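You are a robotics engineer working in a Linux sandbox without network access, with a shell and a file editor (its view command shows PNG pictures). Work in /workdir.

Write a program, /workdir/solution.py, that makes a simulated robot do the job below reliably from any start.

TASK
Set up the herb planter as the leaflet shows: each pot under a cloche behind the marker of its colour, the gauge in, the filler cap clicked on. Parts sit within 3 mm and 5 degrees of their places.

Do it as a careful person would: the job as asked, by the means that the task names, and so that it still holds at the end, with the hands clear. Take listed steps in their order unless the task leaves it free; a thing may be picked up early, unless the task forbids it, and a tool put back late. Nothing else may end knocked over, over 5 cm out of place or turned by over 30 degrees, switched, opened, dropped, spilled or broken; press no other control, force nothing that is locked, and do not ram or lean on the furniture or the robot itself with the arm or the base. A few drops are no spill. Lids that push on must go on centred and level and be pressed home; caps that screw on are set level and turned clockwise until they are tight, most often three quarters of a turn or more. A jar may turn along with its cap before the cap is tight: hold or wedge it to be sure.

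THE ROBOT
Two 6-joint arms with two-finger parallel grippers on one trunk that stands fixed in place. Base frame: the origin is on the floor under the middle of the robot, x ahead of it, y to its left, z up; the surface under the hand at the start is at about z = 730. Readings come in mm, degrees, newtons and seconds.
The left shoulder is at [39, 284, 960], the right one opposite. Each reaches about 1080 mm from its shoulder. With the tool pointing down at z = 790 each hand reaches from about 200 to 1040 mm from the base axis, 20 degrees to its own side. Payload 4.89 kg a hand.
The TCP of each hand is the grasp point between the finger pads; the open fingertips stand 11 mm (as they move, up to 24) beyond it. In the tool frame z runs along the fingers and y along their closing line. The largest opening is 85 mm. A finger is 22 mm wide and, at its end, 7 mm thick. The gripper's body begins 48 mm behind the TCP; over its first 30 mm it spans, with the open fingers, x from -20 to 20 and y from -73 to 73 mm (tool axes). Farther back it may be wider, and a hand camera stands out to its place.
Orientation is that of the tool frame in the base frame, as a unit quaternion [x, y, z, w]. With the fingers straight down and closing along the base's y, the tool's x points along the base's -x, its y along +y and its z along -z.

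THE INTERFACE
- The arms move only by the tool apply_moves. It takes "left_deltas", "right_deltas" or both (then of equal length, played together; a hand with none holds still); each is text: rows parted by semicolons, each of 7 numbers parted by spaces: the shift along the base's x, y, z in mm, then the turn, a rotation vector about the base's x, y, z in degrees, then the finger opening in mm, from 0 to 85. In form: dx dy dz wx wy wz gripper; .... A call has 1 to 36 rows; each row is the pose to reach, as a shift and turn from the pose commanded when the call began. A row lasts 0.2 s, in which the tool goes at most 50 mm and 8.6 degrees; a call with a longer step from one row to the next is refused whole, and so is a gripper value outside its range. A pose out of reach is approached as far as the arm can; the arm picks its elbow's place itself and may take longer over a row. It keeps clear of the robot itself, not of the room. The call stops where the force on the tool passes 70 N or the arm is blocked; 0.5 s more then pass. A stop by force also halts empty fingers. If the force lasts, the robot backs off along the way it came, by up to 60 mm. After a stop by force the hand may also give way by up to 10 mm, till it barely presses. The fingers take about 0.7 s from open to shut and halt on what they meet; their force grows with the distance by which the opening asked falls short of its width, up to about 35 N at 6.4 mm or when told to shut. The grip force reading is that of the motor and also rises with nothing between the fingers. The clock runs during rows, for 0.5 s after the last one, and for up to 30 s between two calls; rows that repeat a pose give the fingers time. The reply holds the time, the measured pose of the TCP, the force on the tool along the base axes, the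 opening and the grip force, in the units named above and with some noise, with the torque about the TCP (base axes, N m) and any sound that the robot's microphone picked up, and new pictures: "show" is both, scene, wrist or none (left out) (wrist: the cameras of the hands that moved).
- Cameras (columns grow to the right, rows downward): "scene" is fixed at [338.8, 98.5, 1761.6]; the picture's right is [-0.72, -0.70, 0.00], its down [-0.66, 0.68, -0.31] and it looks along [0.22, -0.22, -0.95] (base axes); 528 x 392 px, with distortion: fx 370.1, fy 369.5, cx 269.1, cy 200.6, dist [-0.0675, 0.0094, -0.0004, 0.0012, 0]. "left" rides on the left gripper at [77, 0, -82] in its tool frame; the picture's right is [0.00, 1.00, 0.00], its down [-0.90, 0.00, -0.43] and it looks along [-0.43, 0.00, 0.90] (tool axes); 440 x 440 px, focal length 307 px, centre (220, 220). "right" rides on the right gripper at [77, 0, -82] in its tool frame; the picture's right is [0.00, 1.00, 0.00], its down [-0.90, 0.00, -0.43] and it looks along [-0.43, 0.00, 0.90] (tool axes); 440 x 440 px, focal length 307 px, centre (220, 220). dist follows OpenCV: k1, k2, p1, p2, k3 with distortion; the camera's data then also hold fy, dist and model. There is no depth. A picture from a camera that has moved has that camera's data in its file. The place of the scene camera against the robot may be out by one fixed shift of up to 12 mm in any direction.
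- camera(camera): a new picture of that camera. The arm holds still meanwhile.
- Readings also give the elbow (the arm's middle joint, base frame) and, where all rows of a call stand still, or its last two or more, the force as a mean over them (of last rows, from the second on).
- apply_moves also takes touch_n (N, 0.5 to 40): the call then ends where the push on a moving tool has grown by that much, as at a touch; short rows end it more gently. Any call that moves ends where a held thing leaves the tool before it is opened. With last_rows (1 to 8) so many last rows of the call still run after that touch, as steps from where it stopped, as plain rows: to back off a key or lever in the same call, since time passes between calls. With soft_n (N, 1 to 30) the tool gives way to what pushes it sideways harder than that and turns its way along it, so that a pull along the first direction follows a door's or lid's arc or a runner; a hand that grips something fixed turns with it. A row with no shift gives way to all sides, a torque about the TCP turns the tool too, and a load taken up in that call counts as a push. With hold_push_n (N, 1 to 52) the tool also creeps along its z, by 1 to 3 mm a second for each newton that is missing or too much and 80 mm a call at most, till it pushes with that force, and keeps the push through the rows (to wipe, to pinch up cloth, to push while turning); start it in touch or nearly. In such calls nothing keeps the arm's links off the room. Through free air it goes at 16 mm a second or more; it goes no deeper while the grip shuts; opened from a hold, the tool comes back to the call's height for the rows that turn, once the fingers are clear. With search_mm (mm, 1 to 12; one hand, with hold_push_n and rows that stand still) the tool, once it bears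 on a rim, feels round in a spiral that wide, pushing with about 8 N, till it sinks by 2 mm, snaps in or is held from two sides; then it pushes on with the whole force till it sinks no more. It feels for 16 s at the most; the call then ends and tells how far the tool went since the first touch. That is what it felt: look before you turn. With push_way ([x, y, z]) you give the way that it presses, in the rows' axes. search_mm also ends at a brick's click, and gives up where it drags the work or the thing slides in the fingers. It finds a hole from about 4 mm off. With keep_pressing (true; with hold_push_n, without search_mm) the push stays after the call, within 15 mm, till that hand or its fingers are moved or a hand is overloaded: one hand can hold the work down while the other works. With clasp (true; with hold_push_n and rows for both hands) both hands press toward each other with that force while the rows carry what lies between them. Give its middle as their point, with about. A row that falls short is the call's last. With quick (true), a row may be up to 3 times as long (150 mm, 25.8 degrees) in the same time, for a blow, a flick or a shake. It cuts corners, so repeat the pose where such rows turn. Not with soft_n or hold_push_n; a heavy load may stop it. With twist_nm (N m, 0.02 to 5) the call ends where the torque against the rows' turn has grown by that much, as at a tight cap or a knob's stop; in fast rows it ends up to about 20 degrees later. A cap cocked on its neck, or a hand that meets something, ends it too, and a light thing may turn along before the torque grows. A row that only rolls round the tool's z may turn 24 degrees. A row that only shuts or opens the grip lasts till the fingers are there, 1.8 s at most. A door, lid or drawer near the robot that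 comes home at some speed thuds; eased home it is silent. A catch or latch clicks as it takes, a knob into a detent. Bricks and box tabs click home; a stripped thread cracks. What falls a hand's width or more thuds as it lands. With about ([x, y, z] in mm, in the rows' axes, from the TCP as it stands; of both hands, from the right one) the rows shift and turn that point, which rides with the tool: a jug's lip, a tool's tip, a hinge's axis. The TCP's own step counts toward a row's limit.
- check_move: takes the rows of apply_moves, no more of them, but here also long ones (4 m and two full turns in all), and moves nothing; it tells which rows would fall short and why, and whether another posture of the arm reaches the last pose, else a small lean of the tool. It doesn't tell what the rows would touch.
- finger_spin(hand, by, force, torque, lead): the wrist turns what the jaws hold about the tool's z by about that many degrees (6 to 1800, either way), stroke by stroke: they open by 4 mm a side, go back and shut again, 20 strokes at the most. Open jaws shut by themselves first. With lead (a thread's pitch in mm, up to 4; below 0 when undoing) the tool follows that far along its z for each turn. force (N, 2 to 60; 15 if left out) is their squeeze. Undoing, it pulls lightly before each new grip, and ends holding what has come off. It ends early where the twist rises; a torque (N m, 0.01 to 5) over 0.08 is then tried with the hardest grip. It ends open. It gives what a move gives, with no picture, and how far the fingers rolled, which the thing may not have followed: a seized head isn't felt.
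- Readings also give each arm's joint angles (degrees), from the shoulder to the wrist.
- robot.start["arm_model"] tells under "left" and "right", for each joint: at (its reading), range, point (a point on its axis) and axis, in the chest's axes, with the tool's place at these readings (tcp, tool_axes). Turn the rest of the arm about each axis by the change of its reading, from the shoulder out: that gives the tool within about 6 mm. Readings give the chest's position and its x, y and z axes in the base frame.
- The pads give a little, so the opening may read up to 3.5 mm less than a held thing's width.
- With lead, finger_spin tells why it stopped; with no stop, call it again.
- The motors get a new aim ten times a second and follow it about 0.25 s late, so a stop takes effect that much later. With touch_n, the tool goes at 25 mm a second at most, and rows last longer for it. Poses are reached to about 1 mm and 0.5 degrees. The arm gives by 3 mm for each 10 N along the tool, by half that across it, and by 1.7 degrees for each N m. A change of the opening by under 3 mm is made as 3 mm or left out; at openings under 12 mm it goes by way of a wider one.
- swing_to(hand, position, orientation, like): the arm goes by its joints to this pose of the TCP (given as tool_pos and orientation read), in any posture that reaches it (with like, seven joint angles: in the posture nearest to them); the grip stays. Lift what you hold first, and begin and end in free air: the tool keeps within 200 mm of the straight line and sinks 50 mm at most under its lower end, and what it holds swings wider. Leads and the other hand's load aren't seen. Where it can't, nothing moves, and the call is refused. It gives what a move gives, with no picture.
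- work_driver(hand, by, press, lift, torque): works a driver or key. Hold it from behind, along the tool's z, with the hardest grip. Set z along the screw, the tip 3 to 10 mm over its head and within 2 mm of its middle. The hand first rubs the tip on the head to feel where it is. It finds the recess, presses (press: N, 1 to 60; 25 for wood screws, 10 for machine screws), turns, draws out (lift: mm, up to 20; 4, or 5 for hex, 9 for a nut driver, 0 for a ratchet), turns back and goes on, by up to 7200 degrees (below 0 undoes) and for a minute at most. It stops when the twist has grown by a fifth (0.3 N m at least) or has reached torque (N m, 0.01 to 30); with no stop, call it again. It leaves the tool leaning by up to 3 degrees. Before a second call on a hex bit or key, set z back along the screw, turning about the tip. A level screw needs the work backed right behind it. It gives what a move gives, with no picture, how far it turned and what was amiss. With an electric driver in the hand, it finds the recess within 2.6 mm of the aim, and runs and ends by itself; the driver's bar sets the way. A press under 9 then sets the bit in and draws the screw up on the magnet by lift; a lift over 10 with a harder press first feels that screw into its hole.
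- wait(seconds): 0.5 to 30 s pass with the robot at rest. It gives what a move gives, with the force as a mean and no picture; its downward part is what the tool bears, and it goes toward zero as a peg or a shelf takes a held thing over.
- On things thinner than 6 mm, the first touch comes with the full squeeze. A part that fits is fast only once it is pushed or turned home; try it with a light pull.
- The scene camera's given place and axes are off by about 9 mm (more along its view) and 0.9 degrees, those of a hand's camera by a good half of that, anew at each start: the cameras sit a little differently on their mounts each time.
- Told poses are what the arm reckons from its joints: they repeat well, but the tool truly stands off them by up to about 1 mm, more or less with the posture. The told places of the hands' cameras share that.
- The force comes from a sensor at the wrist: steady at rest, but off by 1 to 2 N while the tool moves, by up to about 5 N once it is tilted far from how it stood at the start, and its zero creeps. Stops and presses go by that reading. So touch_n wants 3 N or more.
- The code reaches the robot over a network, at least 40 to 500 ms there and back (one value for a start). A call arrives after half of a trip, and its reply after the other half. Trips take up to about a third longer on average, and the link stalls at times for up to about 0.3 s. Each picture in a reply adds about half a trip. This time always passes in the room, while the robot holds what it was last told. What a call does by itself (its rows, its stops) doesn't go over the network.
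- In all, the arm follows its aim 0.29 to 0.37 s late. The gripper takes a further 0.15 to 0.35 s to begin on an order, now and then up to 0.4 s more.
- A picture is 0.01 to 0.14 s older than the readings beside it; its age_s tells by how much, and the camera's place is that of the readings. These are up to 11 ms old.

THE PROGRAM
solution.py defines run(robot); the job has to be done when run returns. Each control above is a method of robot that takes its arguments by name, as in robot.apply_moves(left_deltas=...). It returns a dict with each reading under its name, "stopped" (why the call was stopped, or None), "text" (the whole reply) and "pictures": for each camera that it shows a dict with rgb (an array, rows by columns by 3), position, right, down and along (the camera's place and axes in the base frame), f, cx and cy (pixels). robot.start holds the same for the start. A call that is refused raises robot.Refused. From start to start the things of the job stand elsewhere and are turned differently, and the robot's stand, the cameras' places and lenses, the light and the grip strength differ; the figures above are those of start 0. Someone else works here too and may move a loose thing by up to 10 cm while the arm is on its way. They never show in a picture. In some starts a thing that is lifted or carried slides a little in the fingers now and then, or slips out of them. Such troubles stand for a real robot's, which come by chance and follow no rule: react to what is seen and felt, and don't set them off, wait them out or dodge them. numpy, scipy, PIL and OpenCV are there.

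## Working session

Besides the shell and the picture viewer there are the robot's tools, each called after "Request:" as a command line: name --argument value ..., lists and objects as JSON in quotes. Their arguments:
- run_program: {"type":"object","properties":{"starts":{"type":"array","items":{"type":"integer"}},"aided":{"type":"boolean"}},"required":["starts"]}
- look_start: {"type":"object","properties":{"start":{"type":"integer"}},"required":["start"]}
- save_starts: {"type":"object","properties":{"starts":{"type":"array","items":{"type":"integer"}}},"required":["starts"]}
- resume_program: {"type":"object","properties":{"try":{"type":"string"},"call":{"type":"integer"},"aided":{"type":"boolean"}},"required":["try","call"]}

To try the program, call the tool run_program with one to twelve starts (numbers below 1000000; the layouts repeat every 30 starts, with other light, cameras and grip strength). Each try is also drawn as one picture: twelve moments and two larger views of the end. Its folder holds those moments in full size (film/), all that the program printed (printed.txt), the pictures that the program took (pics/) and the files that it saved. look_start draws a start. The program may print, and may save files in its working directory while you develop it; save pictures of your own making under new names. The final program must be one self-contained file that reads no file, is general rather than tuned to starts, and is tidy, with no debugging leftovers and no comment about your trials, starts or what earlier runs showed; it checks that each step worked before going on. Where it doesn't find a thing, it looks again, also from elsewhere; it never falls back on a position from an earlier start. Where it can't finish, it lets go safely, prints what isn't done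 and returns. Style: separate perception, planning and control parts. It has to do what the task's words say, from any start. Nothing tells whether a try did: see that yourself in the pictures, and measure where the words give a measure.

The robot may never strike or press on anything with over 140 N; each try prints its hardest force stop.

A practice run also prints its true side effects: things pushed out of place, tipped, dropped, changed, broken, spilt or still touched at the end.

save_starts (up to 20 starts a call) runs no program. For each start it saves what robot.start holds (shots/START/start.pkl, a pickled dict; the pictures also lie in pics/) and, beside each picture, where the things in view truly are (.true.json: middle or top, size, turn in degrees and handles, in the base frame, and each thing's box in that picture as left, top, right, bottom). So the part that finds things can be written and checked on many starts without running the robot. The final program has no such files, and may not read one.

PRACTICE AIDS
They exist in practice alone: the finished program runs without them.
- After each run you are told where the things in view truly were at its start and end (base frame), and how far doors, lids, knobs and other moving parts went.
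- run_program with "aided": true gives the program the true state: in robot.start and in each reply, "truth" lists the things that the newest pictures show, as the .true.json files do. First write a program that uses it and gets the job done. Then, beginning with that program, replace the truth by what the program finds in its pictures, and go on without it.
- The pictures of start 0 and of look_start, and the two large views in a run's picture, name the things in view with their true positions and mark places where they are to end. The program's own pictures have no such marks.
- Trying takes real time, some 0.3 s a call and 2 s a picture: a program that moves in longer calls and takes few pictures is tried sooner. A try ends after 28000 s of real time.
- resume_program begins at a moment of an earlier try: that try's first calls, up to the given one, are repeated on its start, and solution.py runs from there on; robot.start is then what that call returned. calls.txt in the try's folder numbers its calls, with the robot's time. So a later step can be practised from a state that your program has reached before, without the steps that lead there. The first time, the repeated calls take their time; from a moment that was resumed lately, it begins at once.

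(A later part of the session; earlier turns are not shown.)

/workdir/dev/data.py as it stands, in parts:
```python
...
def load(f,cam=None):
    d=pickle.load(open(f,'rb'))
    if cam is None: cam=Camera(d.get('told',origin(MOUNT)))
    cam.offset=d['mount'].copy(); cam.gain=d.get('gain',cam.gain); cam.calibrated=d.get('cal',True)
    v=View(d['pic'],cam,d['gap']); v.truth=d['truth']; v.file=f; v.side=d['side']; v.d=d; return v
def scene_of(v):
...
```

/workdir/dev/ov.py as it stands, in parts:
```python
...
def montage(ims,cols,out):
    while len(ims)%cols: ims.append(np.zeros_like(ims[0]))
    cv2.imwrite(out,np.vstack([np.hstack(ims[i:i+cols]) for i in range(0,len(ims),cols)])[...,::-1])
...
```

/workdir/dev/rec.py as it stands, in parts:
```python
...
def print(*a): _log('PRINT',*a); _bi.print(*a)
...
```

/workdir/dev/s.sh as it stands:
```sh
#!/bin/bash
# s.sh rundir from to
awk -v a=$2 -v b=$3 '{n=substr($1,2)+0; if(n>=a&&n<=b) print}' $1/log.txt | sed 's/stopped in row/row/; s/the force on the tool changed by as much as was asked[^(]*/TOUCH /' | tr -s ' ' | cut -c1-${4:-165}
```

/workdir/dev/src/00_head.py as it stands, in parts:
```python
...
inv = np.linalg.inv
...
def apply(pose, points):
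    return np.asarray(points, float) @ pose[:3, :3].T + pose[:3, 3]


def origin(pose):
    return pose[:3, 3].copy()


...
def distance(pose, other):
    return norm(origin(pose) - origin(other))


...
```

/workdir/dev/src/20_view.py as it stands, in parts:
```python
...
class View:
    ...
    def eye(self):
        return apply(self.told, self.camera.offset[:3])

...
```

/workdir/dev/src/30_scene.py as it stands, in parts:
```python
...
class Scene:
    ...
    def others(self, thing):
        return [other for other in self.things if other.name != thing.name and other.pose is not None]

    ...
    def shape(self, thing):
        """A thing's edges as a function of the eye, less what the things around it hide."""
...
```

View /workdir/runs/020_start16/film.png

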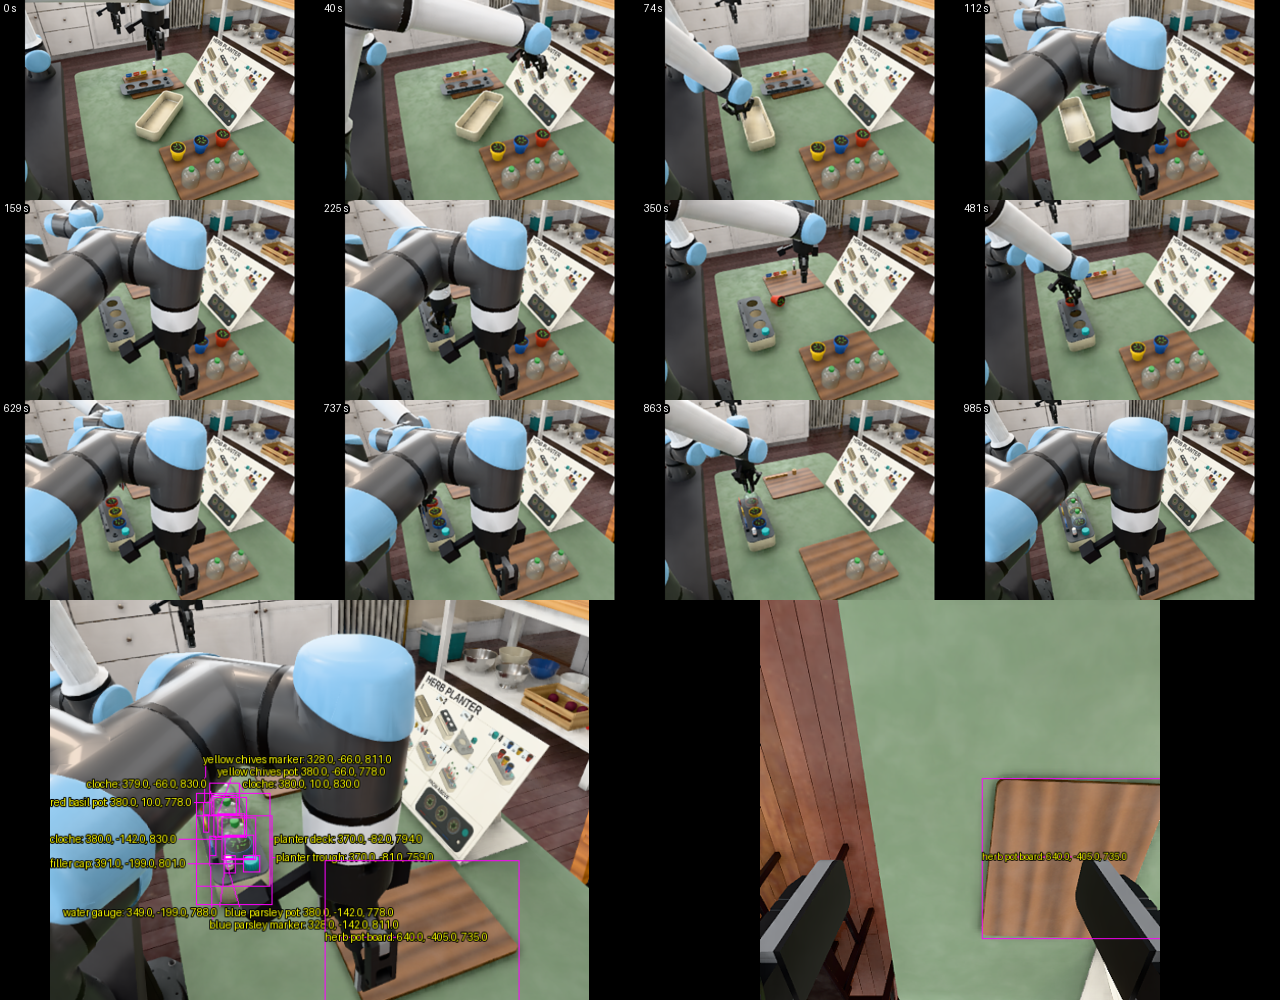

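```bash
cd /workdir && dev/s.sh runs/020_start16 596 605 | grep -iE "seat" ; echo; dev/s.sh runs/020_start19 100 133; echo ...; dev/s.sh runs/020_start19 625 660
```

```text
[600 976s] seat cloche 3 [144] [-0.2 0.2 -0. ] [ 0. -0. 0.] 1.00/49/0.2 err [-0.1 0.2 0. ]
[604 980s] seat the filler cap [145, 146] [-0.1 -0. 0. ] [0. 0. 0.] 1.00/82/0.2 err [ 0. -0.5 -0.5]
[604 980s] seat the red pot [145, 146] [ 0.2 -0.1 0.2] [0. 0. 0.] 0.81/231/0.1 err [ 0. -0.8 0.2]
[604 980s] seat the yellow pot [145, 146] [-0.1 0.5 -0.2] [-0. -0. 0.] 0.92/276/0.1 err [ 0.3 -0.4 -0.2]
[604 980s] seat the blue pot [145, 146] [-0.2 -0.1 0.8] [ 0. -0. -0.] 0.80/209/0.1 err [-0.7 -0.4 0.8]
[604 980s] seat the red marker [145, 146] [-0.7 0.1 -0.4] [-0. 0. 0.2] 0.76/119/0.4 err [ 0.2 -0.6 0.1] yaw -0.1
[604 980s] seat the yellow marker [145, 146] [0.2 0.4 0.7] [-0. -0. 0.6] 0.91/116/0.3 err [ 0.1 -0.5 1.2] yaw 0.3
[604 980s] seat the blue marker [145, 146] [-0.7 0.2 -0.1] [-0. -0. -0.2] 1.00/78/0.4 err [-0.4 0.4 0.4] yaw -0.5
[604 980s] seat the gauge [145, 146] [-0.2 -0.1 0.8] [-0. -0. 0.] 0.93/53/0.2 err [-0.1 -0.2 0.8]
[604 980s] seat cloche 1 [145, 146] [-0.2 -0.1 -1. ] [0. 0. 0.] 1.00/49/0.2 err [ 0.1 -0.3 -1.1]
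[604 980s] seat cloche 2 [145, 146] [ 0.1 -0.5 -1.2] [ 0. -0. -0.] 0.99/99/0.1 err [ 0.3 -0.7 -1.2]
[604 980s] seat cloche 3 [145, 146] [-0.5 0.2 -0.4] [-0. 0. -0.] 1.00/82/0.1 err [-0.4 -0. -0.4]

[101 217s] look v028 left (539.7 -21.7 942.5 yaw 42.5 tilt 0.1) gap 85.2
[103 221s] look v029 left (539.5 -21.2 942.0 yaw -42.5 tilt 0.3) gap 85.2
[103 221s] fit the deck p0 [29] (539.7 -20.8 792.0 yaw -89.9 tilt 0.0) 0.98/246/0.1 err [-0.3 0.2 0.5] yaw 0.1
[103 221s] fit the deck p0 [27, 28, 29] (539.7 -20.8 792.0 yaw -89.8 tilt 0.0) 0.97/696/0.1 err [-0.3 0.2 0.5] yaw 0.2
[105 228s] look v030 left (933.9 79.3 929.3 yaw -0.0 tilt 13.7) gap 85.2
[105 228s] fit the filler cap p0 [30] (954.0 72.3 740.0 yaw 0.0 tilt 0.0) 1.00/82/0.2 err [-1. 0.3 0.5]
[107 232s] look v031 left (950.6 72.5 823.1 yaw 0.1 tilt 13.9) gap 54.4
[107 232s] fit the filler cap p0 [30, 31] (954.0 72.3 740.0 yaw 0.0 tilt 0.0) 1.00/164/0.1 err [-1. 0.3 0.5]
[115 246s] look v032 left (948.9 72.8 767.1 yaw 0.1 tilt 13.7) gap 54.4
[115 246s] fit the filler cap p0 [32] (954.0 72.3 740.0 yaw 0.0 tilt 0.0) 0.00/0/8.0 err [-1. 0.3 0.5]
[115 246s] PRINT the filler cap: it is not between the fingers
[118 253s] look v033 left (869.9 105.0 970.3 yaw -71.0 tilt 0.4) gap 85.2
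[120 258s] look v034 left (870.3 104.8 970.3 yaw 28.4 tilt 0.0) gap 85.2
[120 258s] fit the filler cap p0 [33, 34] (954.2 72.7 740.0 yaw -0.0 tilt 0.0) 1.00/164/0.1 err [-0.8 0.7 0.5]
[122 263s] look v035 left (935.6 77.8 929.1 yaw 0.2 tilt 14.0) gap 85.2
[122 263s] fit the filler cap p0 [35] (953.8 72.4 740.0 yaw -0.0 tilt 0.0) 1.00/82/0.2 err [-1.2 0.4 0.5]
[124 267s] look v036 left (949.6 72.6 823.1 yaw -0.2 tilt 13.8) gap 54.4
[124 267s] fit the filler cap p0 [35, 36] (954.2 72.3 740.0 yaw 0.0 tilt 0.0) 1.00/164/0.1 err [-0.8 0.3 0.5]
[132 281s] look v037 left (950.2 72.3 768.2 yaw 0.0 tilt 14.3) gap 54.4
[132 281s] fit the filler cap p0 [37] (954.2 72.3 740.0 yaw 0.0 tilt 0.0) 0.00/0/8.0 err [-0.8 0.3 0.5]
[132 281s] PRINT the filler cap: it is not between the fingers
...
[625 1285s] look v156 right (538.9 48.8 982.0 yaw 44.4 tilt 0.1) gap 85.2
[627 1288s] look v157 right (540.8 -91.5 982.2 yaw 34.4 tilt 0.2) gap 85.2
[627 1288s] fit the deck p0 [156, 157] (540.0 -21.5 792.0 yaw -89.8 tilt 0.0) 0.79/391/0.1 err [-0. -0.5 0.5] yaw 0.2
[627 1288s] seat the red pot [156, 157] [-0.4 0.1 1.5] [ 0. 0. -0.] 0.85/245/0.1 err [-0.2 -0.1 1.5]
[627 1288s] seat the yellow pot [156, 157] [ 0. -0.5 1.6] [-0. -0. -0.] 0.88/269/0.1 err [ 0.4 -0.5 1.6]
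[627 1288s] seat the blue pot [156, 157] [-0.5 -0.2 1.6] [0. 0. 0.] 0.83/250/0.1 err [0. 0.1 1.6]
[627 1288s] seat the red marker [156, 157] [-0.6 -0.1 0.6] [-0. 0. -0.4] 0.98/153/0.4 err [-0.5 -0.1 1.1] yaw -0.1
[627 1288s] seat the yellow marker [156, 157] [ 0.4 -0.3 1.4] [-0. 0. -0.5] 1.00/156/0.2 err [-0.4 -0.1 1.9] yaw -0.2
[627 1288s] seat the blue marker [156, 157] [ 0.4 -0.5 1.6] [ 0. -0. -0.1] 1.00/110/0.3 err [-0.3 -0.2 2.1] yaw 0.1
[627 1288s] seat the gauge [156, 157] [-0.1 -0.8 1.7] [-0. 0. -0.] 0.84/62/0.2 err [-0.3 -0.5 1.7]
[627 1288s] seat cloche 1 [156, 157] [ 0. -0.2 -0.3] [ 0. 0. -0.] 1.00/49/0.2 err [ 0.4 0.5 -0.3]
[627 1288s] seat cloche 2 [156, 157] [ 0.5 -0. 0.3] [0. 0. 0.] 0.99/97/0.1 err [-0.1 -0.1 0.3]
[627 1288s] seat cloche 3 [156, 157] [-1.2 -0.1 0.6] [ 0. -0. -0.] 1.00/98/0.1 err [-0.9 -0.3 0.6]
[627 1288s] ===== the filler cap install
[631 1301s] look v158 left (870.5 105.1 970.3 yaw -71.2 tilt 0.2) gap 85.2
[633 1306s] look v159 left (870.2 105.1 969.9 yaw 28.6 tilt 0.2) gap 85.2
[633 1306s] fit the filler cap p0 [158, 159] (954.2 72.8 740.0 yaw -0.0 tilt 0.0) 1.00/164/0.2 err [-0.8 0.8 0.5]
[635 1311s] look v160 left (949.8 73.4 929.6 yaw -15.0 tilt 13.9) gap 85.2
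[635 1311s] fit the filler cap p0 [160] (954.2 72.3 740.0 yaw -15.0 tilt 0.0) 1.00/82/0.2 err [-0.8 0.3 0.5]
[637 1315s] look v161 left (949.9 73.7 823.2 yaw -15.0 tilt 13.9) gap 54.4
[637 1315s] fit the filler cap p0 [160, 161] (954.3 72.4 740.0 yaw -15.0 tilt 0.0) 1.00/164/0.1 err [-0.7 0.4 0.5]
[642 1324s] look v162 left (949.9 73.8 768.2 yaw -15.0 tilt 13.9) gap 54.4
[642 1324s] fit the filler cap p0 [162] (954.2 72.2 740.0 yaw -15.0 tilt 0.0) 0.99/82/0.1 err [-0.8 0.2 0.5]
[644 1327s] look v163 left (949.8 73.6 768.2 yaw -14.8 tilt 13.9) gap 28.8
[644 1327s] bias the filler cap change [ 0.4 -0. 0.3] [ 0. -0. 0.] 0.98/49/0.1 GRASP err [-0.9 0.4 -1.1] tilt 0
[650 1344s] look v164 left (565.1 -142.5 918.1 yaw 120.6 tilt 14.0) gap 28.8
[650 1344s] held the filler cap change [-0.1 0. 1.4] [-0. -0.2 -0. ] 0.94/46/0.1 GRASP err [-0.8 0.5 -0.3] tilt 0
[650 1344s] fit the deck p0 [164] (538.9 -20.9 792.0 yaw -89.6 tilt 0.0) 0.91/98/0.1 err [-1.1 0.1 0.5] yaw 0.4
[652 1347s] look v165 left (564.0 -141.7 839.8 yaw 120.6 tilt 14.0) gap 28.8
[652 1347s] held the filler cap change [-0.3 0.1 1.6] [ 0. -0.3 -0. ] 0.92/44/0.1 GRASP err [-0.9 -0.1 -0. ] tilt 1
[652 1347s] fit the deck p0 [165] (538.8 -20.8 792.0 yaw -89.7 tilt 0.0) 0.71/37/0.2 err [-1.2 0.2 0.5] yaw 0.3
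[656 1355s] STOP row 7 (left hand): TOUCH (562.7 -140.9 830.2 yaw 120.5 tilt 13.6) [-1.4 0.2 1.8] gap 28.8
[656 1355s] FEEL from (562.7 -140.9 830.2 yaw 120.5 tilt 13.6)
[657 1358s] STOP row 3 (left hand): it sank and bears again, or is held from two sides; the commanded pose is now the measured one (564.5 -141.8 819.6 yaw 120.5 tilt
[657 1358s] felt [ 1.8 -0.9 -10.6] [0.03 0.82 7.36] time: 1358.5 left_tool_pos: [564.5, -141.8, 819.6] left_orientation: [0.862, -0.493, -0.102, -0.06] left_contact_
[658 1358s] look v166 left (564.5 -141.8 819.6 yaw 120.5 tilt 13.6) gap 28.8
[658 1358s] held the filler cap change [-0.5 0. 1.6] [-0. -0.3 -0. ] 1.00/48/0.1 GRASP err [-0.1 0. -0.5] tilt 0
[658 1358s] fit the deck p0 [166] (539.2 -20.0 792.0 yaw -89.8 tilt 0.0) 0.72/29/0.2 err [-0.8 1. 0.5] yaw 0.2
[658 1358s] sunk the filler cap [-1.6 -0. 1. ] F [0.03 0.82 7.36]
```

```bash
cd /workdir && dev/s.sh runs/020_start26 104 160; echo ...; dev/s.sh runs/020_start26 512 526; cat dev/crops.py dev/data.py
```

```text
[104 220s] look v028 right (551.6 -141.1 942.1 yaw 114.3 tilt 0.3) gap 85.2
[106 224s] look v029 right (551.5 -141.2 942.3 yaw 29.5 tilt 0.2) gap 85.2
[106 224s] fit the deck p0 [29] (550.7 -141.1 792.0 yaw -90.3 tilt 0.0) 0.98/253/0.1 err [-0.3 -0.1 0.5] yaw -0.3
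[106 224s] fit the deck p0 [27, 28, 29] (550.8 -141.1 792.0 yaw -90.5 tilt 0.0) 0.98/698/0.1 err [-0.2 -0.1 0.5] yaw -0.5
[110 237s] look v030 left (973.2 146.7 929.9 yaw -30.3 tilt 13.8) gap 85.2
[110 237s] fit the filler cap p0 [30] (973.5 142.5 740.0 yaw -30.0 tilt 0.0) 1.00/82/0.2 err [ 0.5 -0.5 0.5]
[112 240s] look v031 left (970.7 145.7 822.3 yaw -44.7 tilt 14.5) gap 54.4
[112 240s] fit the filler cap p0 [30, 31] (973.5 142.5 740.0 yaw -45.0 tilt 0.0) 1.00/166/0.1 err [ 0.5 -0.5 0.5]
[118 250s] look v032 left (970.3 145.7 767.7 yaw -45.2 tilt 14.0) gap 54.4
[118 250s] fit the filler cap p0 [32] (973.2 142.6 740.0 yaw -45.0 tilt 0.0) 0.99/82/0.1 err [ 0.2 -0.4 0.5]
[120 253s] look v033 left (970.4 145.7 767.9 yaw -45.2 tilt 14.0) gap 30.0
[120 253s] bias the filler cap change [-0.4 -0. -0.1] [-0. -0.1 -0. ] 0.85/55/0.1 GRASP err [ 0.1 -0.3 -0.4] tilt 0
[126 268s] look v034 left (568.4 -255.0 877.6 yaw -45.6 tilt 14.0) gap 30.0
[126 268s] held the filler cap change [ 0.3 -0. -0. ] [-0. 0.1 -0. ] 0.82/53/0.1 GRASP err [-0.2 -0.2 0. ] tilt 0
[126 268s] fit the deck p0 [34] (550.9 -141.1 792.0 yaw -90.6 tilt 0.0) 0.86/102/0.1 err [-0.1 -0.1 0.5] yaw -0.6
[128 271s] look v035 left (569.3 -255.6 840.6 yaw -45.7 tilt 14.0) gap 30.0
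[128 271s] held the filler cap change [ 0. 0.1 -0.1] [-0. -0.2 0. ] 0.78/51/0.1 GRASP err [0.5 0.1 0.5] tilt 0
[128 271s] fit the deck p0 [35] (550.5 -140.9 792.0 yaw -90.2 tilt 0.0) 0.84/76/0.1 err [-0.5 0.1 0.5] yaw -0.2
[132 279s] STOP row 9 (left hand): TOUCH (569.0 -254.7 830.4 yaw -45.2 tilt 14.1) [ 0.6 -0.1 1.2] gap 30.0
[132 279s] FEEL from (569.0 -254.7 830.4 yaw -45.2 tilt 14.1)
[133 285s] STOP row 3 (left hand): it sank and bears again, or is held from two sides; the commanded pose is now the measured one (564.4 -254.2 821.0 yaw -45.7 tilt 
[133 285s] felt [-4.6 0.5 -9.4] [-0.41 0.66 6.54] time: 285.4 left_tool_pos: [564.4, -254.2, 821.0] left_orientation: [0.385, 0.914, -0.049, 0.119] left_contact_forc
[134 285s] look v036 left (564.4 -254.2 821.0 yaw -45.7 tilt 14.8) gap 30.0
[134 285s] held the filler cap change [ 0.2 0.1 -0. ] [-0. 0.1 -0. ] 0.83/54/0.1 GRASP err [ 0.2 -0.6 -0.5] tilt 1
[134 285s] fit the deck p0 [36] (551.2 -139.8 792.0 yaw -91.8 tilt 0.0) 0.23/18/0.2 err [3.2 0.2 0.5] yaw -0.8
[134 285s] fit the deck p0 [36] (547.6 -139.5 792.0 yaw -90.8 tilt 0.0) 0.70/55/0.1 err [-0.4 0.5 0.5] yaw 0.2
[134 285s] fit the deck p0 [36] (587.0 -147.2 792.0 yaw -129.4 tilt 0.0) 0.27/21/0.1 err [39. -7.2 0.5] yaw -38.4
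[134 285s] fit the deck p0 [36] (558.2 -292.4 792.0 yaw -82.9 tilt 0.0) 0.22/25/0.1 err [ 10.2 -152.4 0.5] yaw 8.1
[134 285s] fit the deck p0 [36] (548.6 -216.8 792.0 yaw -83.7 tilt 0.0) 0.25/27/0.1 err [ 0.6 -76.8 0.5] yaw 7.3
[134 285s] NOTSUNK the filler cap [ 0.5 -0.8 1.2] F [-0.41 0.66 6.54]
[136 288s] look v037 left (564.6 -254.3 876.8 yaw -45.7 tilt 14.8) gap 30.0
[136 288s] held the filler cap change [0.4 0. 0.2] [-0. 0.1 -0. ] 0.83/54/0.1 GRASP err [ 0.1 -0.5 -0.3] tilt 1
[136 288s] fit the deck p0 [37] (548.3 -139.7 792.0 yaw -91.2 tilt 0.0) 0.90/105/0.1 err [0.3 0.3 0.5] yaw -0.2
[138 291s] look v038 left (564.6 -254.4 840.5 yaw -46.2 tilt 14.3) gap 30.0
[138 291s] held the filler cap change [0.1 0.1 0. ] [-0. -0.1 0. ] 0.85/55/0.1 GRASP err [-0.2 -0.6 -0.6] tilt 0
[138 291s] fit the deck p0 [38] (547.6 -139.4 792.0 yaw -90.8 tilt 0.0) 0.77/70/0.1 err [-0.4 0.6 0.5] yaw 0.2
[144 302s] STOP row 5 (left hand): TOUCH (564.4 -254.4 821.1 yaw -46.2 tilt 13.8) [0. 0.4 1.3] gap 30.0
[145 302s] look v039 left (564.4 -254.4 821.1 yaw -46.2 tilt 13.8) gap 30.0
[145 302s] held the filler cap change [ 0.2 0. -0. ] [-0. 0.1 -0. ] 0.85/55/0.1 GRASP err [ 0.8 -0.7 -0.3] ttilt 1 tilt 0
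[145 302s] fit the deck p0 [39] (547.6 -139.5 792.0 yaw -91.0 tilt 0.0) 0.71/55/0.1 err [-0.4 0.5 0.5] yaw 0.0
[145 302s] sunk the filler cap [ 0.4 -0.5 1.2] F [0. 0.4 1.3]
[151 313s] look v040 left (564.4 -254.6 929.8 yaw -46.0 tilt 13.8) gap 84.8
[151 313s] fit the deck p0 [40] (548.3 -139.5 792.0 yaw -91.4 tilt 0.0) 0.77/89/0.1 err [0.3 0.5 0.5] yaw -0.4
[151 313s] seat the filler cap [40] [0.7 0.7 0. ] [-0. 0. -0.] 1.00/82/0.1 err [ 1.1 -0.8 -1.5]
[153 316s] look v041 left (567.5 -256.6 932.1 yaw -53.0 tilt 0.3) gap 84.8
[153 316s] fit the deck p0 [41] (548.0 -139.8 792.0 yaw -91.0 tilt 0.0) 0.95/146/0.1 err [-0. 0.2 0.5] yaw -0.0
[160 329s] STOP row 10 (left hand): TOUCH (567.4 -258.2 834.1 yaw -53.5 tilt 0.3) [-1. 0.4 0.7] gap 0.0
...
[513 1012s] look v121 right (556.6 -200.0 957.1 yaw 28.5 tilt 0.4) gap 85.2
[513 1012s] fit the deck p0 [121] (548.1 -139.8 792.0 yaw -91.4 tilt 0.0) 0.81/220/0.1 err [0.1 0.2 0.5] yaw -0.4
[513 1012s] seat cloche 3 [121] [ 0.1 0.6 -0. ] [ 0. -0. 0.] 1.00/49/0.2 err [ 0.3 -0.2 -0. ]
[513 1012s] ===== the deck review
[515 1015s] look v122 right (549.8 -69.9 982.0 yaw 35.7 tilt 0.3) gap 85.2
[517 1018s] look v123 right (546.2 -209.9 981.6 yaw 23.4 tilt 0.1) gap 85.2
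[517 1018s] fit the deck p0 [122, 123] (547.9 -140.1 792.0 yaw -91.3 tilt 0.0) 0.78/399/0.1 err [-0.1 -0.1 0.5] yaw -0.3
[517 1018s] seat the filler cap [122, 123] [-0.4 -0.4 1.5] [-0. -0. 0.] 0.88/112/0.1 err [-0.2 -0.2 0.9]
[517 1018s] seat the red pot [122, 123] [-0.2 0.3 1.1] [ 0. 0. -0.] 0.79/254/0.1 err [ 0.3 -0.2 1.1]
[517 1018s] seat the yellow pot [122, 123] [0.3 0. 1.1] [-0. -0. -0.] 0.83/256/0.1 err [0.3 0.3 1.1]
[517 1018s] seat the blue pot [122, 123] [-0.4 -0.4 1.3] [-0. -0. -0.] 0.87/265/0.1 err [0.1 0.1 1.2]
[517 1018s] SEAT? the red marker [122, 123] [-2.4 0.5 -0.8] [-0. -0. 0.2] 0.76/118/0.5 err [ 0.7 2.2 -0.3] yaw -0.2
[519 1022s] look v124 right (508.2 -46.8 950.5 yaw -20.1 tilt 0.2) gap 85.2
[521 1028s] look v125 right (508.9 -47.8 950.1 yaw 99.2 tilt 0.2) gap 85.2
[521 1028s] fit the deck p0 [124, 125] (548.1 -140.2 792.0 yaw -91.3 tilt 0.0) 0.78/327/0.1 err [ 0.1 -0.2 0.5] yaw -0.3
[521 1028s] SEAT? the red marker [124, 125] [-0.5 -0.1 2.5] [-0. -0. 0.1] 0.80/125/0.2 err [0.1 0.2 3. ] yaw -0.2
[521 1028s] seat the yellow marker [122, 123] [ 0.3 -0.4 1.4] [-0. -0. -0.1] 0.95/148/0.2 err [ 0.1 -0.5 1.9] yaw -0.4
[521 1028s] seat the blue marker [122, 123] [ 0.2 -0.6 1.8] [-0. 0. -0.6] 1.00/134/0.2 err [ 0.1 -0.4 2.3] yaw 0.1
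[521 1028s] seat the gauge [122, 123] [-0.5 -0.1 2. ] [-0. 0. -0.] 0.82/78/0.2 err [ 0.3 -0.2 2. ]
[521 1028s] seat cloche 1 [122, 123] [-0.5 0.4 -0.5] [ 0. 0. -0.] 0.99/85/0.2 err [ 0.6 -0. -0.5]
[521 1028s] seat cloche 2 [122, 123] [-0.4 -0.7 -0.2] [ 0. 0. -0.] 1.00/98/0.1 err [-0.3 -0. -0.2]
[521 1028s] seat cloche 3 [122, 123] [-0.3 0.4 0. ] [ 0. -0. 0.] 1.00/98/0.1 err [ 0.1 -0.1 -0. ]
[521 1028s] ===== the red marker install
[523 1034s] look v126 right (507.7 -46.9 970.0 yaw -9.8 tilt 0.3) gap 85.2
[525 1039s] look v127 right (508.2 -47.4 970.1 yaw 89.5 tilt 0.3) gap 85.2
[525 1039s] fit the red marker p0 [126, 127] (508.7 -46.8 793.0 yaw -92.5 tilt 0.0) 0.66/103/0.2 err [0.7 0.2 0.5] yaw -1.5
[525 1039s] fit the red marker p1 [126, 127] (532.3 -49.2 793.5 yaw -91.2 tilt 90.0) 0.27/47/0.4 err [ 5.8 -1.8 -17.5] yaw -0.2
[525 1039s] fit the red marker p1 [126, 127] (490.9 -46.8 793.5 yaw 91.9 tilt 90.0) 0.25/48/0.3 err [ 1.4 0.8 -17.5] yaw 2.9
[525 1039s] fit the red marker p2 [126, 127] (510.2 -31.8 794.6 yaw -93.4 tilt 48.0) 0.43/85/0.3 err [ 1.4 1.5 -4. ] yaw -2.4
[525 1039s] fit the red marker p2 [126, 127] (507.4 -68.5 794.6 yaw 85.5 tilt 48.0) 0.41/81/0.5 err [ 0.5 -7.8 -4. ] yaw -3.5
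[525 1039s] fit the red marker p3 [126, 127] (510.5 -27.1 809.0 yaw 13.0 tilt 90.0) 0.54/109/0.2 err [ 1.3 1.5 -2. ] yaw -76.0
[525 1039s] fit the red marker p3 [126, 127] (506.3 -76.9 809.0 yaw -11.9 tilt 90.0) 0.45/91/0.4 err [ 0.2 -11.5 -2. ] yaw 79.1
[525 1039s] fit the red marker p3 [127, 126] (505.9 -53.2 809.0 yaw -46.2 tilt 90.0) 0.38/76/0.3 err [-0.3 12.2 -2. ] yaw 44.8
[525 1039s] fit the red marker p3 [127, 126] (513.0 4.2 809.0 yaw 161.1 tilt 90.0) 0.28/54/0.2 err [ 2.2 32.9 -2. ] yaw 72.1
[525 1039s] fit the red marker p4 [126, 127] (507.3 -46.7 829.0 yaw 91.7 tilt 180.0) 0.50/99/0.2 err [-0.7 0.3 -0.5] yaw 2.7
[525 1039s] PRINT the red marker: no hand can get at it
"""crops.py out R S cols run:n:key ... : crops round the true place of a thing (the most tilted of that name)"""
import sys; sys.path.insert(0,'/workdir/dev')
from ov import *
out,R,S,cols=sys.argv[1],int(sys.argv[2]),int(sys.argv[3]),int(sys.argv[4]); ims=[]
for a in sys.argv[5:]:
    run,n,key=a.split(':'); v=load('runs/%s/v%03d.pkl'%(run,int(n)))
    c=max([t for t in v.truth if key in t['name']],key=lambda t:t['tilt'])
    img,x0,y0=crop(v,v.project(np.array(c['centre'],float)),R,S)
    cv2.putText(img,a[4:],(4,14),0,0.45,(255,255,255),1); ims.append(img)
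montage(ims,cols,out)
import pickle,glob,json,sys,numpy as np,cv2
sys.path.insert(0,'/workdir')
from solution import *
def truth_pose(t):
    n=t['name']; T=shift(t['centre'][0],t['centre'][1],t['foot_top_z'][0])@turn(z=t['yaw'])
    if n=='planter deck': T=T@shift(z=11)
    return T
def load(f,cam=None):
    d=pickle.load(open(f,'rb'))
    if cam is None: cam=Camera(d.get('told',origin(MOUNT)))
    cam.offset=d['mount'].copy(); cam.gain=d.get('gain',cam.gain); cam.calibrated=d.get('cal',True)
    v=View(d['pic'],cam,d['gap']); v.truth=d['truth']; v.file=f; v.side=d['side']; v.d=d; return v
def scene_of(v):
    s=Scene()
    for t in s.things:
        for e in v.d['things']:
            if e[0]==t.name:
                t.pose,t.done=e[1:3]; t.posture=t.kind.upright
                if len(e)>3: t.posture=[t.kind.upright,*t.kind.fallen][e[3] or 0]; t.handled=e[4]
    if 'maps' in v.d: s.table,s.leaflet,s.fixtures=v.d['maps']
    return s
def P(T): return '(%.2f %.2f %.2f yaw %.2f tilt %.2f)'%(*T[:3,3],yaw_of(T),tilt_of(T))
```

```bash
cd /workdir && cat dev/ov.py && python - <<'E'
import sys; sys.path.insert(0,'dev')
from ov import *
ims=[]
for n in (31,32,162):
    v=load('runs/020_start19/v%03d.pkl'%n); ims.append(np.ascontiguousarray(v.raw).copy())
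    s=scene_of(v); c=s.cap
    e=s.shape(c)(apply(inv(c.pose),v.eye)); print(n,[len(x.points) for x in e],[ (t.name,origin(t.pose).round()) for t in s.others(c) if distance(t.pose,c.pose)<130], v.eye.round())
montage(ims,3,'/tmp/a.png')
E
dev/s.sh runs/020_start16 122 146
```

```text
"""overlay: python dev/ov.py run out scale n:thing[:held|seat] ..."""
import sys; sys.path.insert(0,'/workdir/dev')
from data import *
def draw(img,v,groups,pose,S,x0,y0,col=(255,0,255)):
    for e in groups:
        e=e.where(v.shows(apply(pose,e.points)))
        for p in v.project(apply(pose,e.points)): cv2.circle(img,(int(round((p[0]-x0+.5)*S)),int(round((p[1]-y0+.5)*S))),1,col,-1)
def crop(v,c,R,S):
    x0,y0=int(c[0]-R),int(c[1]-R)
    big=cv2.copyMakeBorder(v.raw,300,300,300,300,0)
    return cv2.resize(big[y0+300:y0+300+2*R,x0+300:x0+300+2*R],None,fx=S,fy=S,interpolation=cv2.INTER_CUBIC),x0,y0
def montage(ims,cols,out):
    while len(ims)%cols: ims.append(np.zeros_like(ims[0]))
    cv2.imwrite(out,np.vstack([np.hstack(ims[i:i+cols]) for i in range(0,len(ims),cols)])[...,::-1])
if __name__=='__main__':
    run,out,R,S,cols=sys.argv[1],sys.argv[2],int(sys.argv[3]),int(sys.argv[4]),int(sys.argv[5]); ims=[]
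    for a in sys.argv[6:]:
        n,name=a.split(':')[:2]; v=load('%s/v%03d.pkl'%(run,int(n))); s=scene_of(v)
        th=[t for t in s.things if name in t.name][0]
        held=v.d['hold'] and v.d['hold'][0]==th.name
        pose=v.tool@inv(v.d['hold'][1]) if held else th.pose
        c=v.project(apply(pose,np.vstack([p.corners for p in th.kind.solids]).mean(0)))
        img,x0,y0=crop(v,c,R,S)
        draw(img,v,s.edges(th,apply(inv(pose),v.eye)),pose,S,x0,y0)
        cv2.putText(img,a,(4,14),0,0.5,(255,255,255),1); ims.append(img)
    montage(ims,cols,out)
31 [82] [('the gauge', array([883.,  73., 740.]))] [858.  77. 886.]
32 [0] [('the gauge', array([883.,  73., 740.]))] [857.  76. 830.]
162 [83] [] [862. 101. 831.]
[124 218s] look v034 left (390.5 -197.8 875.0 yaw -60.1 tilt 0.3) gap 28.8
[124 218s] held the filler cap change [ 0.1 0. -0.1] [-0. -0. -0.] 0.98/48/0.1 GRASP err [0.5 0.1 0.3] tilt 0
[124 218s] fit the deck p0 [34] (369.9 -81.2 792.0 yaw -90.1 tilt 0.0) 0.93/117/0.1 err [-0.1 -0.2 0.5] yaw -0.1
[126 220s] look v035 left (392.3 -197.4 839.6 yaw -60.1 tilt 0.3) gap 28.8
[126 220s] held the filler cap change [ 0. 0. -0.1] [ 0. -0. -0.] 0.96/47/0.1 GRASP err [ 0.3 -0.1 0. ] tilt 0
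[126 220s] fit the deck p0 [35] (369.9 -81.6 792.0 yaw -90.1 tilt 0.0) 0.82/71/0.1 err [-0.1 -0.6 0.5] yaw -0.1
[130 225s] STOP row 8 (left hand): TOUCH (391.7 -198.6 828.9 yaw -60.1 tilt 0.2) [-0.4 -0.1 0.4] gap 28.8
[131 227s] STOP row 7 (left hand): TOUCH (391.8 -198.2 828.3 yaw -60.1 tilt 0.3) [ 0.2 -0.4 0.6] gap 28.8
[132 227s] look v036 left (391.8 -198.2 828.3 yaw -60.1 tilt 0.3) gap 28.8
[132 227s] held the filler cap change [ 0.1 -0. -0.2] [ 0. 0. -0.] 1.00/49/0.1 GRASP err [-0.2 -0.2 0.8] ttilt 2 tilt 0
[132 227s] fit the deck p0 [36] (369.8 -81.8 792.0 yaw -90.0 tilt 0.0) 0.67/59/0.1 err [-0.2 -0.8 0.5] yaw -0.0
[132 227s] NOTSUNK the filler cap [-0.1 0.3 9.8] F [ 0.2 -0.4 0.6]
[134 229s] look v037 left (391.9 -198.4 875.5 yaw -60.1 tilt 0.3) gap 28.8
[134 229s] held the filler cap change [ 0.2 0. -0.2] [-0. 0. -0.] 1.00/49/0.1 GRASP err [-0.2 -0.2 0. ] ttilt 2 tilt 0
[134 229s] fit the deck p0 [37] (369.9 -81.7 792.0 yaw -90.1 tilt 0.0) 0.90/113/0.1 err [-0.1 -0.7 0.5] yaw -0.1
[136 231s] look v038 left (391.9 -198.6 839.6 yaw -59.7 tilt 0.6) gap 28.8
[136 231s] held the filler cap change [ 0.1 -0. -0.2] [ 0. 0. -0.] 1.00/49/0.1 GRASP err [-0.3 -0.3 -0.2] ttilt 2 tilt 0
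[136 231s] fit the deck p0 [38] (370.0 -81.5 792.0 yaw -90.2 tilt 0.0) 0.84/73/0.1 err [ 0. -0.5 0.5] yaw -0.2
[142 240s] STOP row 4 (left hand): TOUCH (391.6 -197.9 820.3 yaw -60.3 tilt 0.6) [ 0.1 -0.3 0.9] gap 28.8
[143 240s] look v039 left (391.6 -197.9 820.3 yaw -60.3 tilt 0.6) gap 28.8
[143 240s] held the filler cap change [ 0.1 0. -0.2] [ 0. 0. -0.] 1.00/49/0.1 GRASP err [ 0.7 -0.4 0.2] ttilt 2 tilt 0
[143 240s] fit the deck p0 [39] (369.8 -81.2 792.0 yaw -90.1 tilt 0.0) 0.78/67/0.1 err [-0.2 -0.2 0.5] yaw -0.1
[143 240s] sunk the filler cap [ 0. -0. 1.8] F [ 0.1 -0.3 0.9]
```

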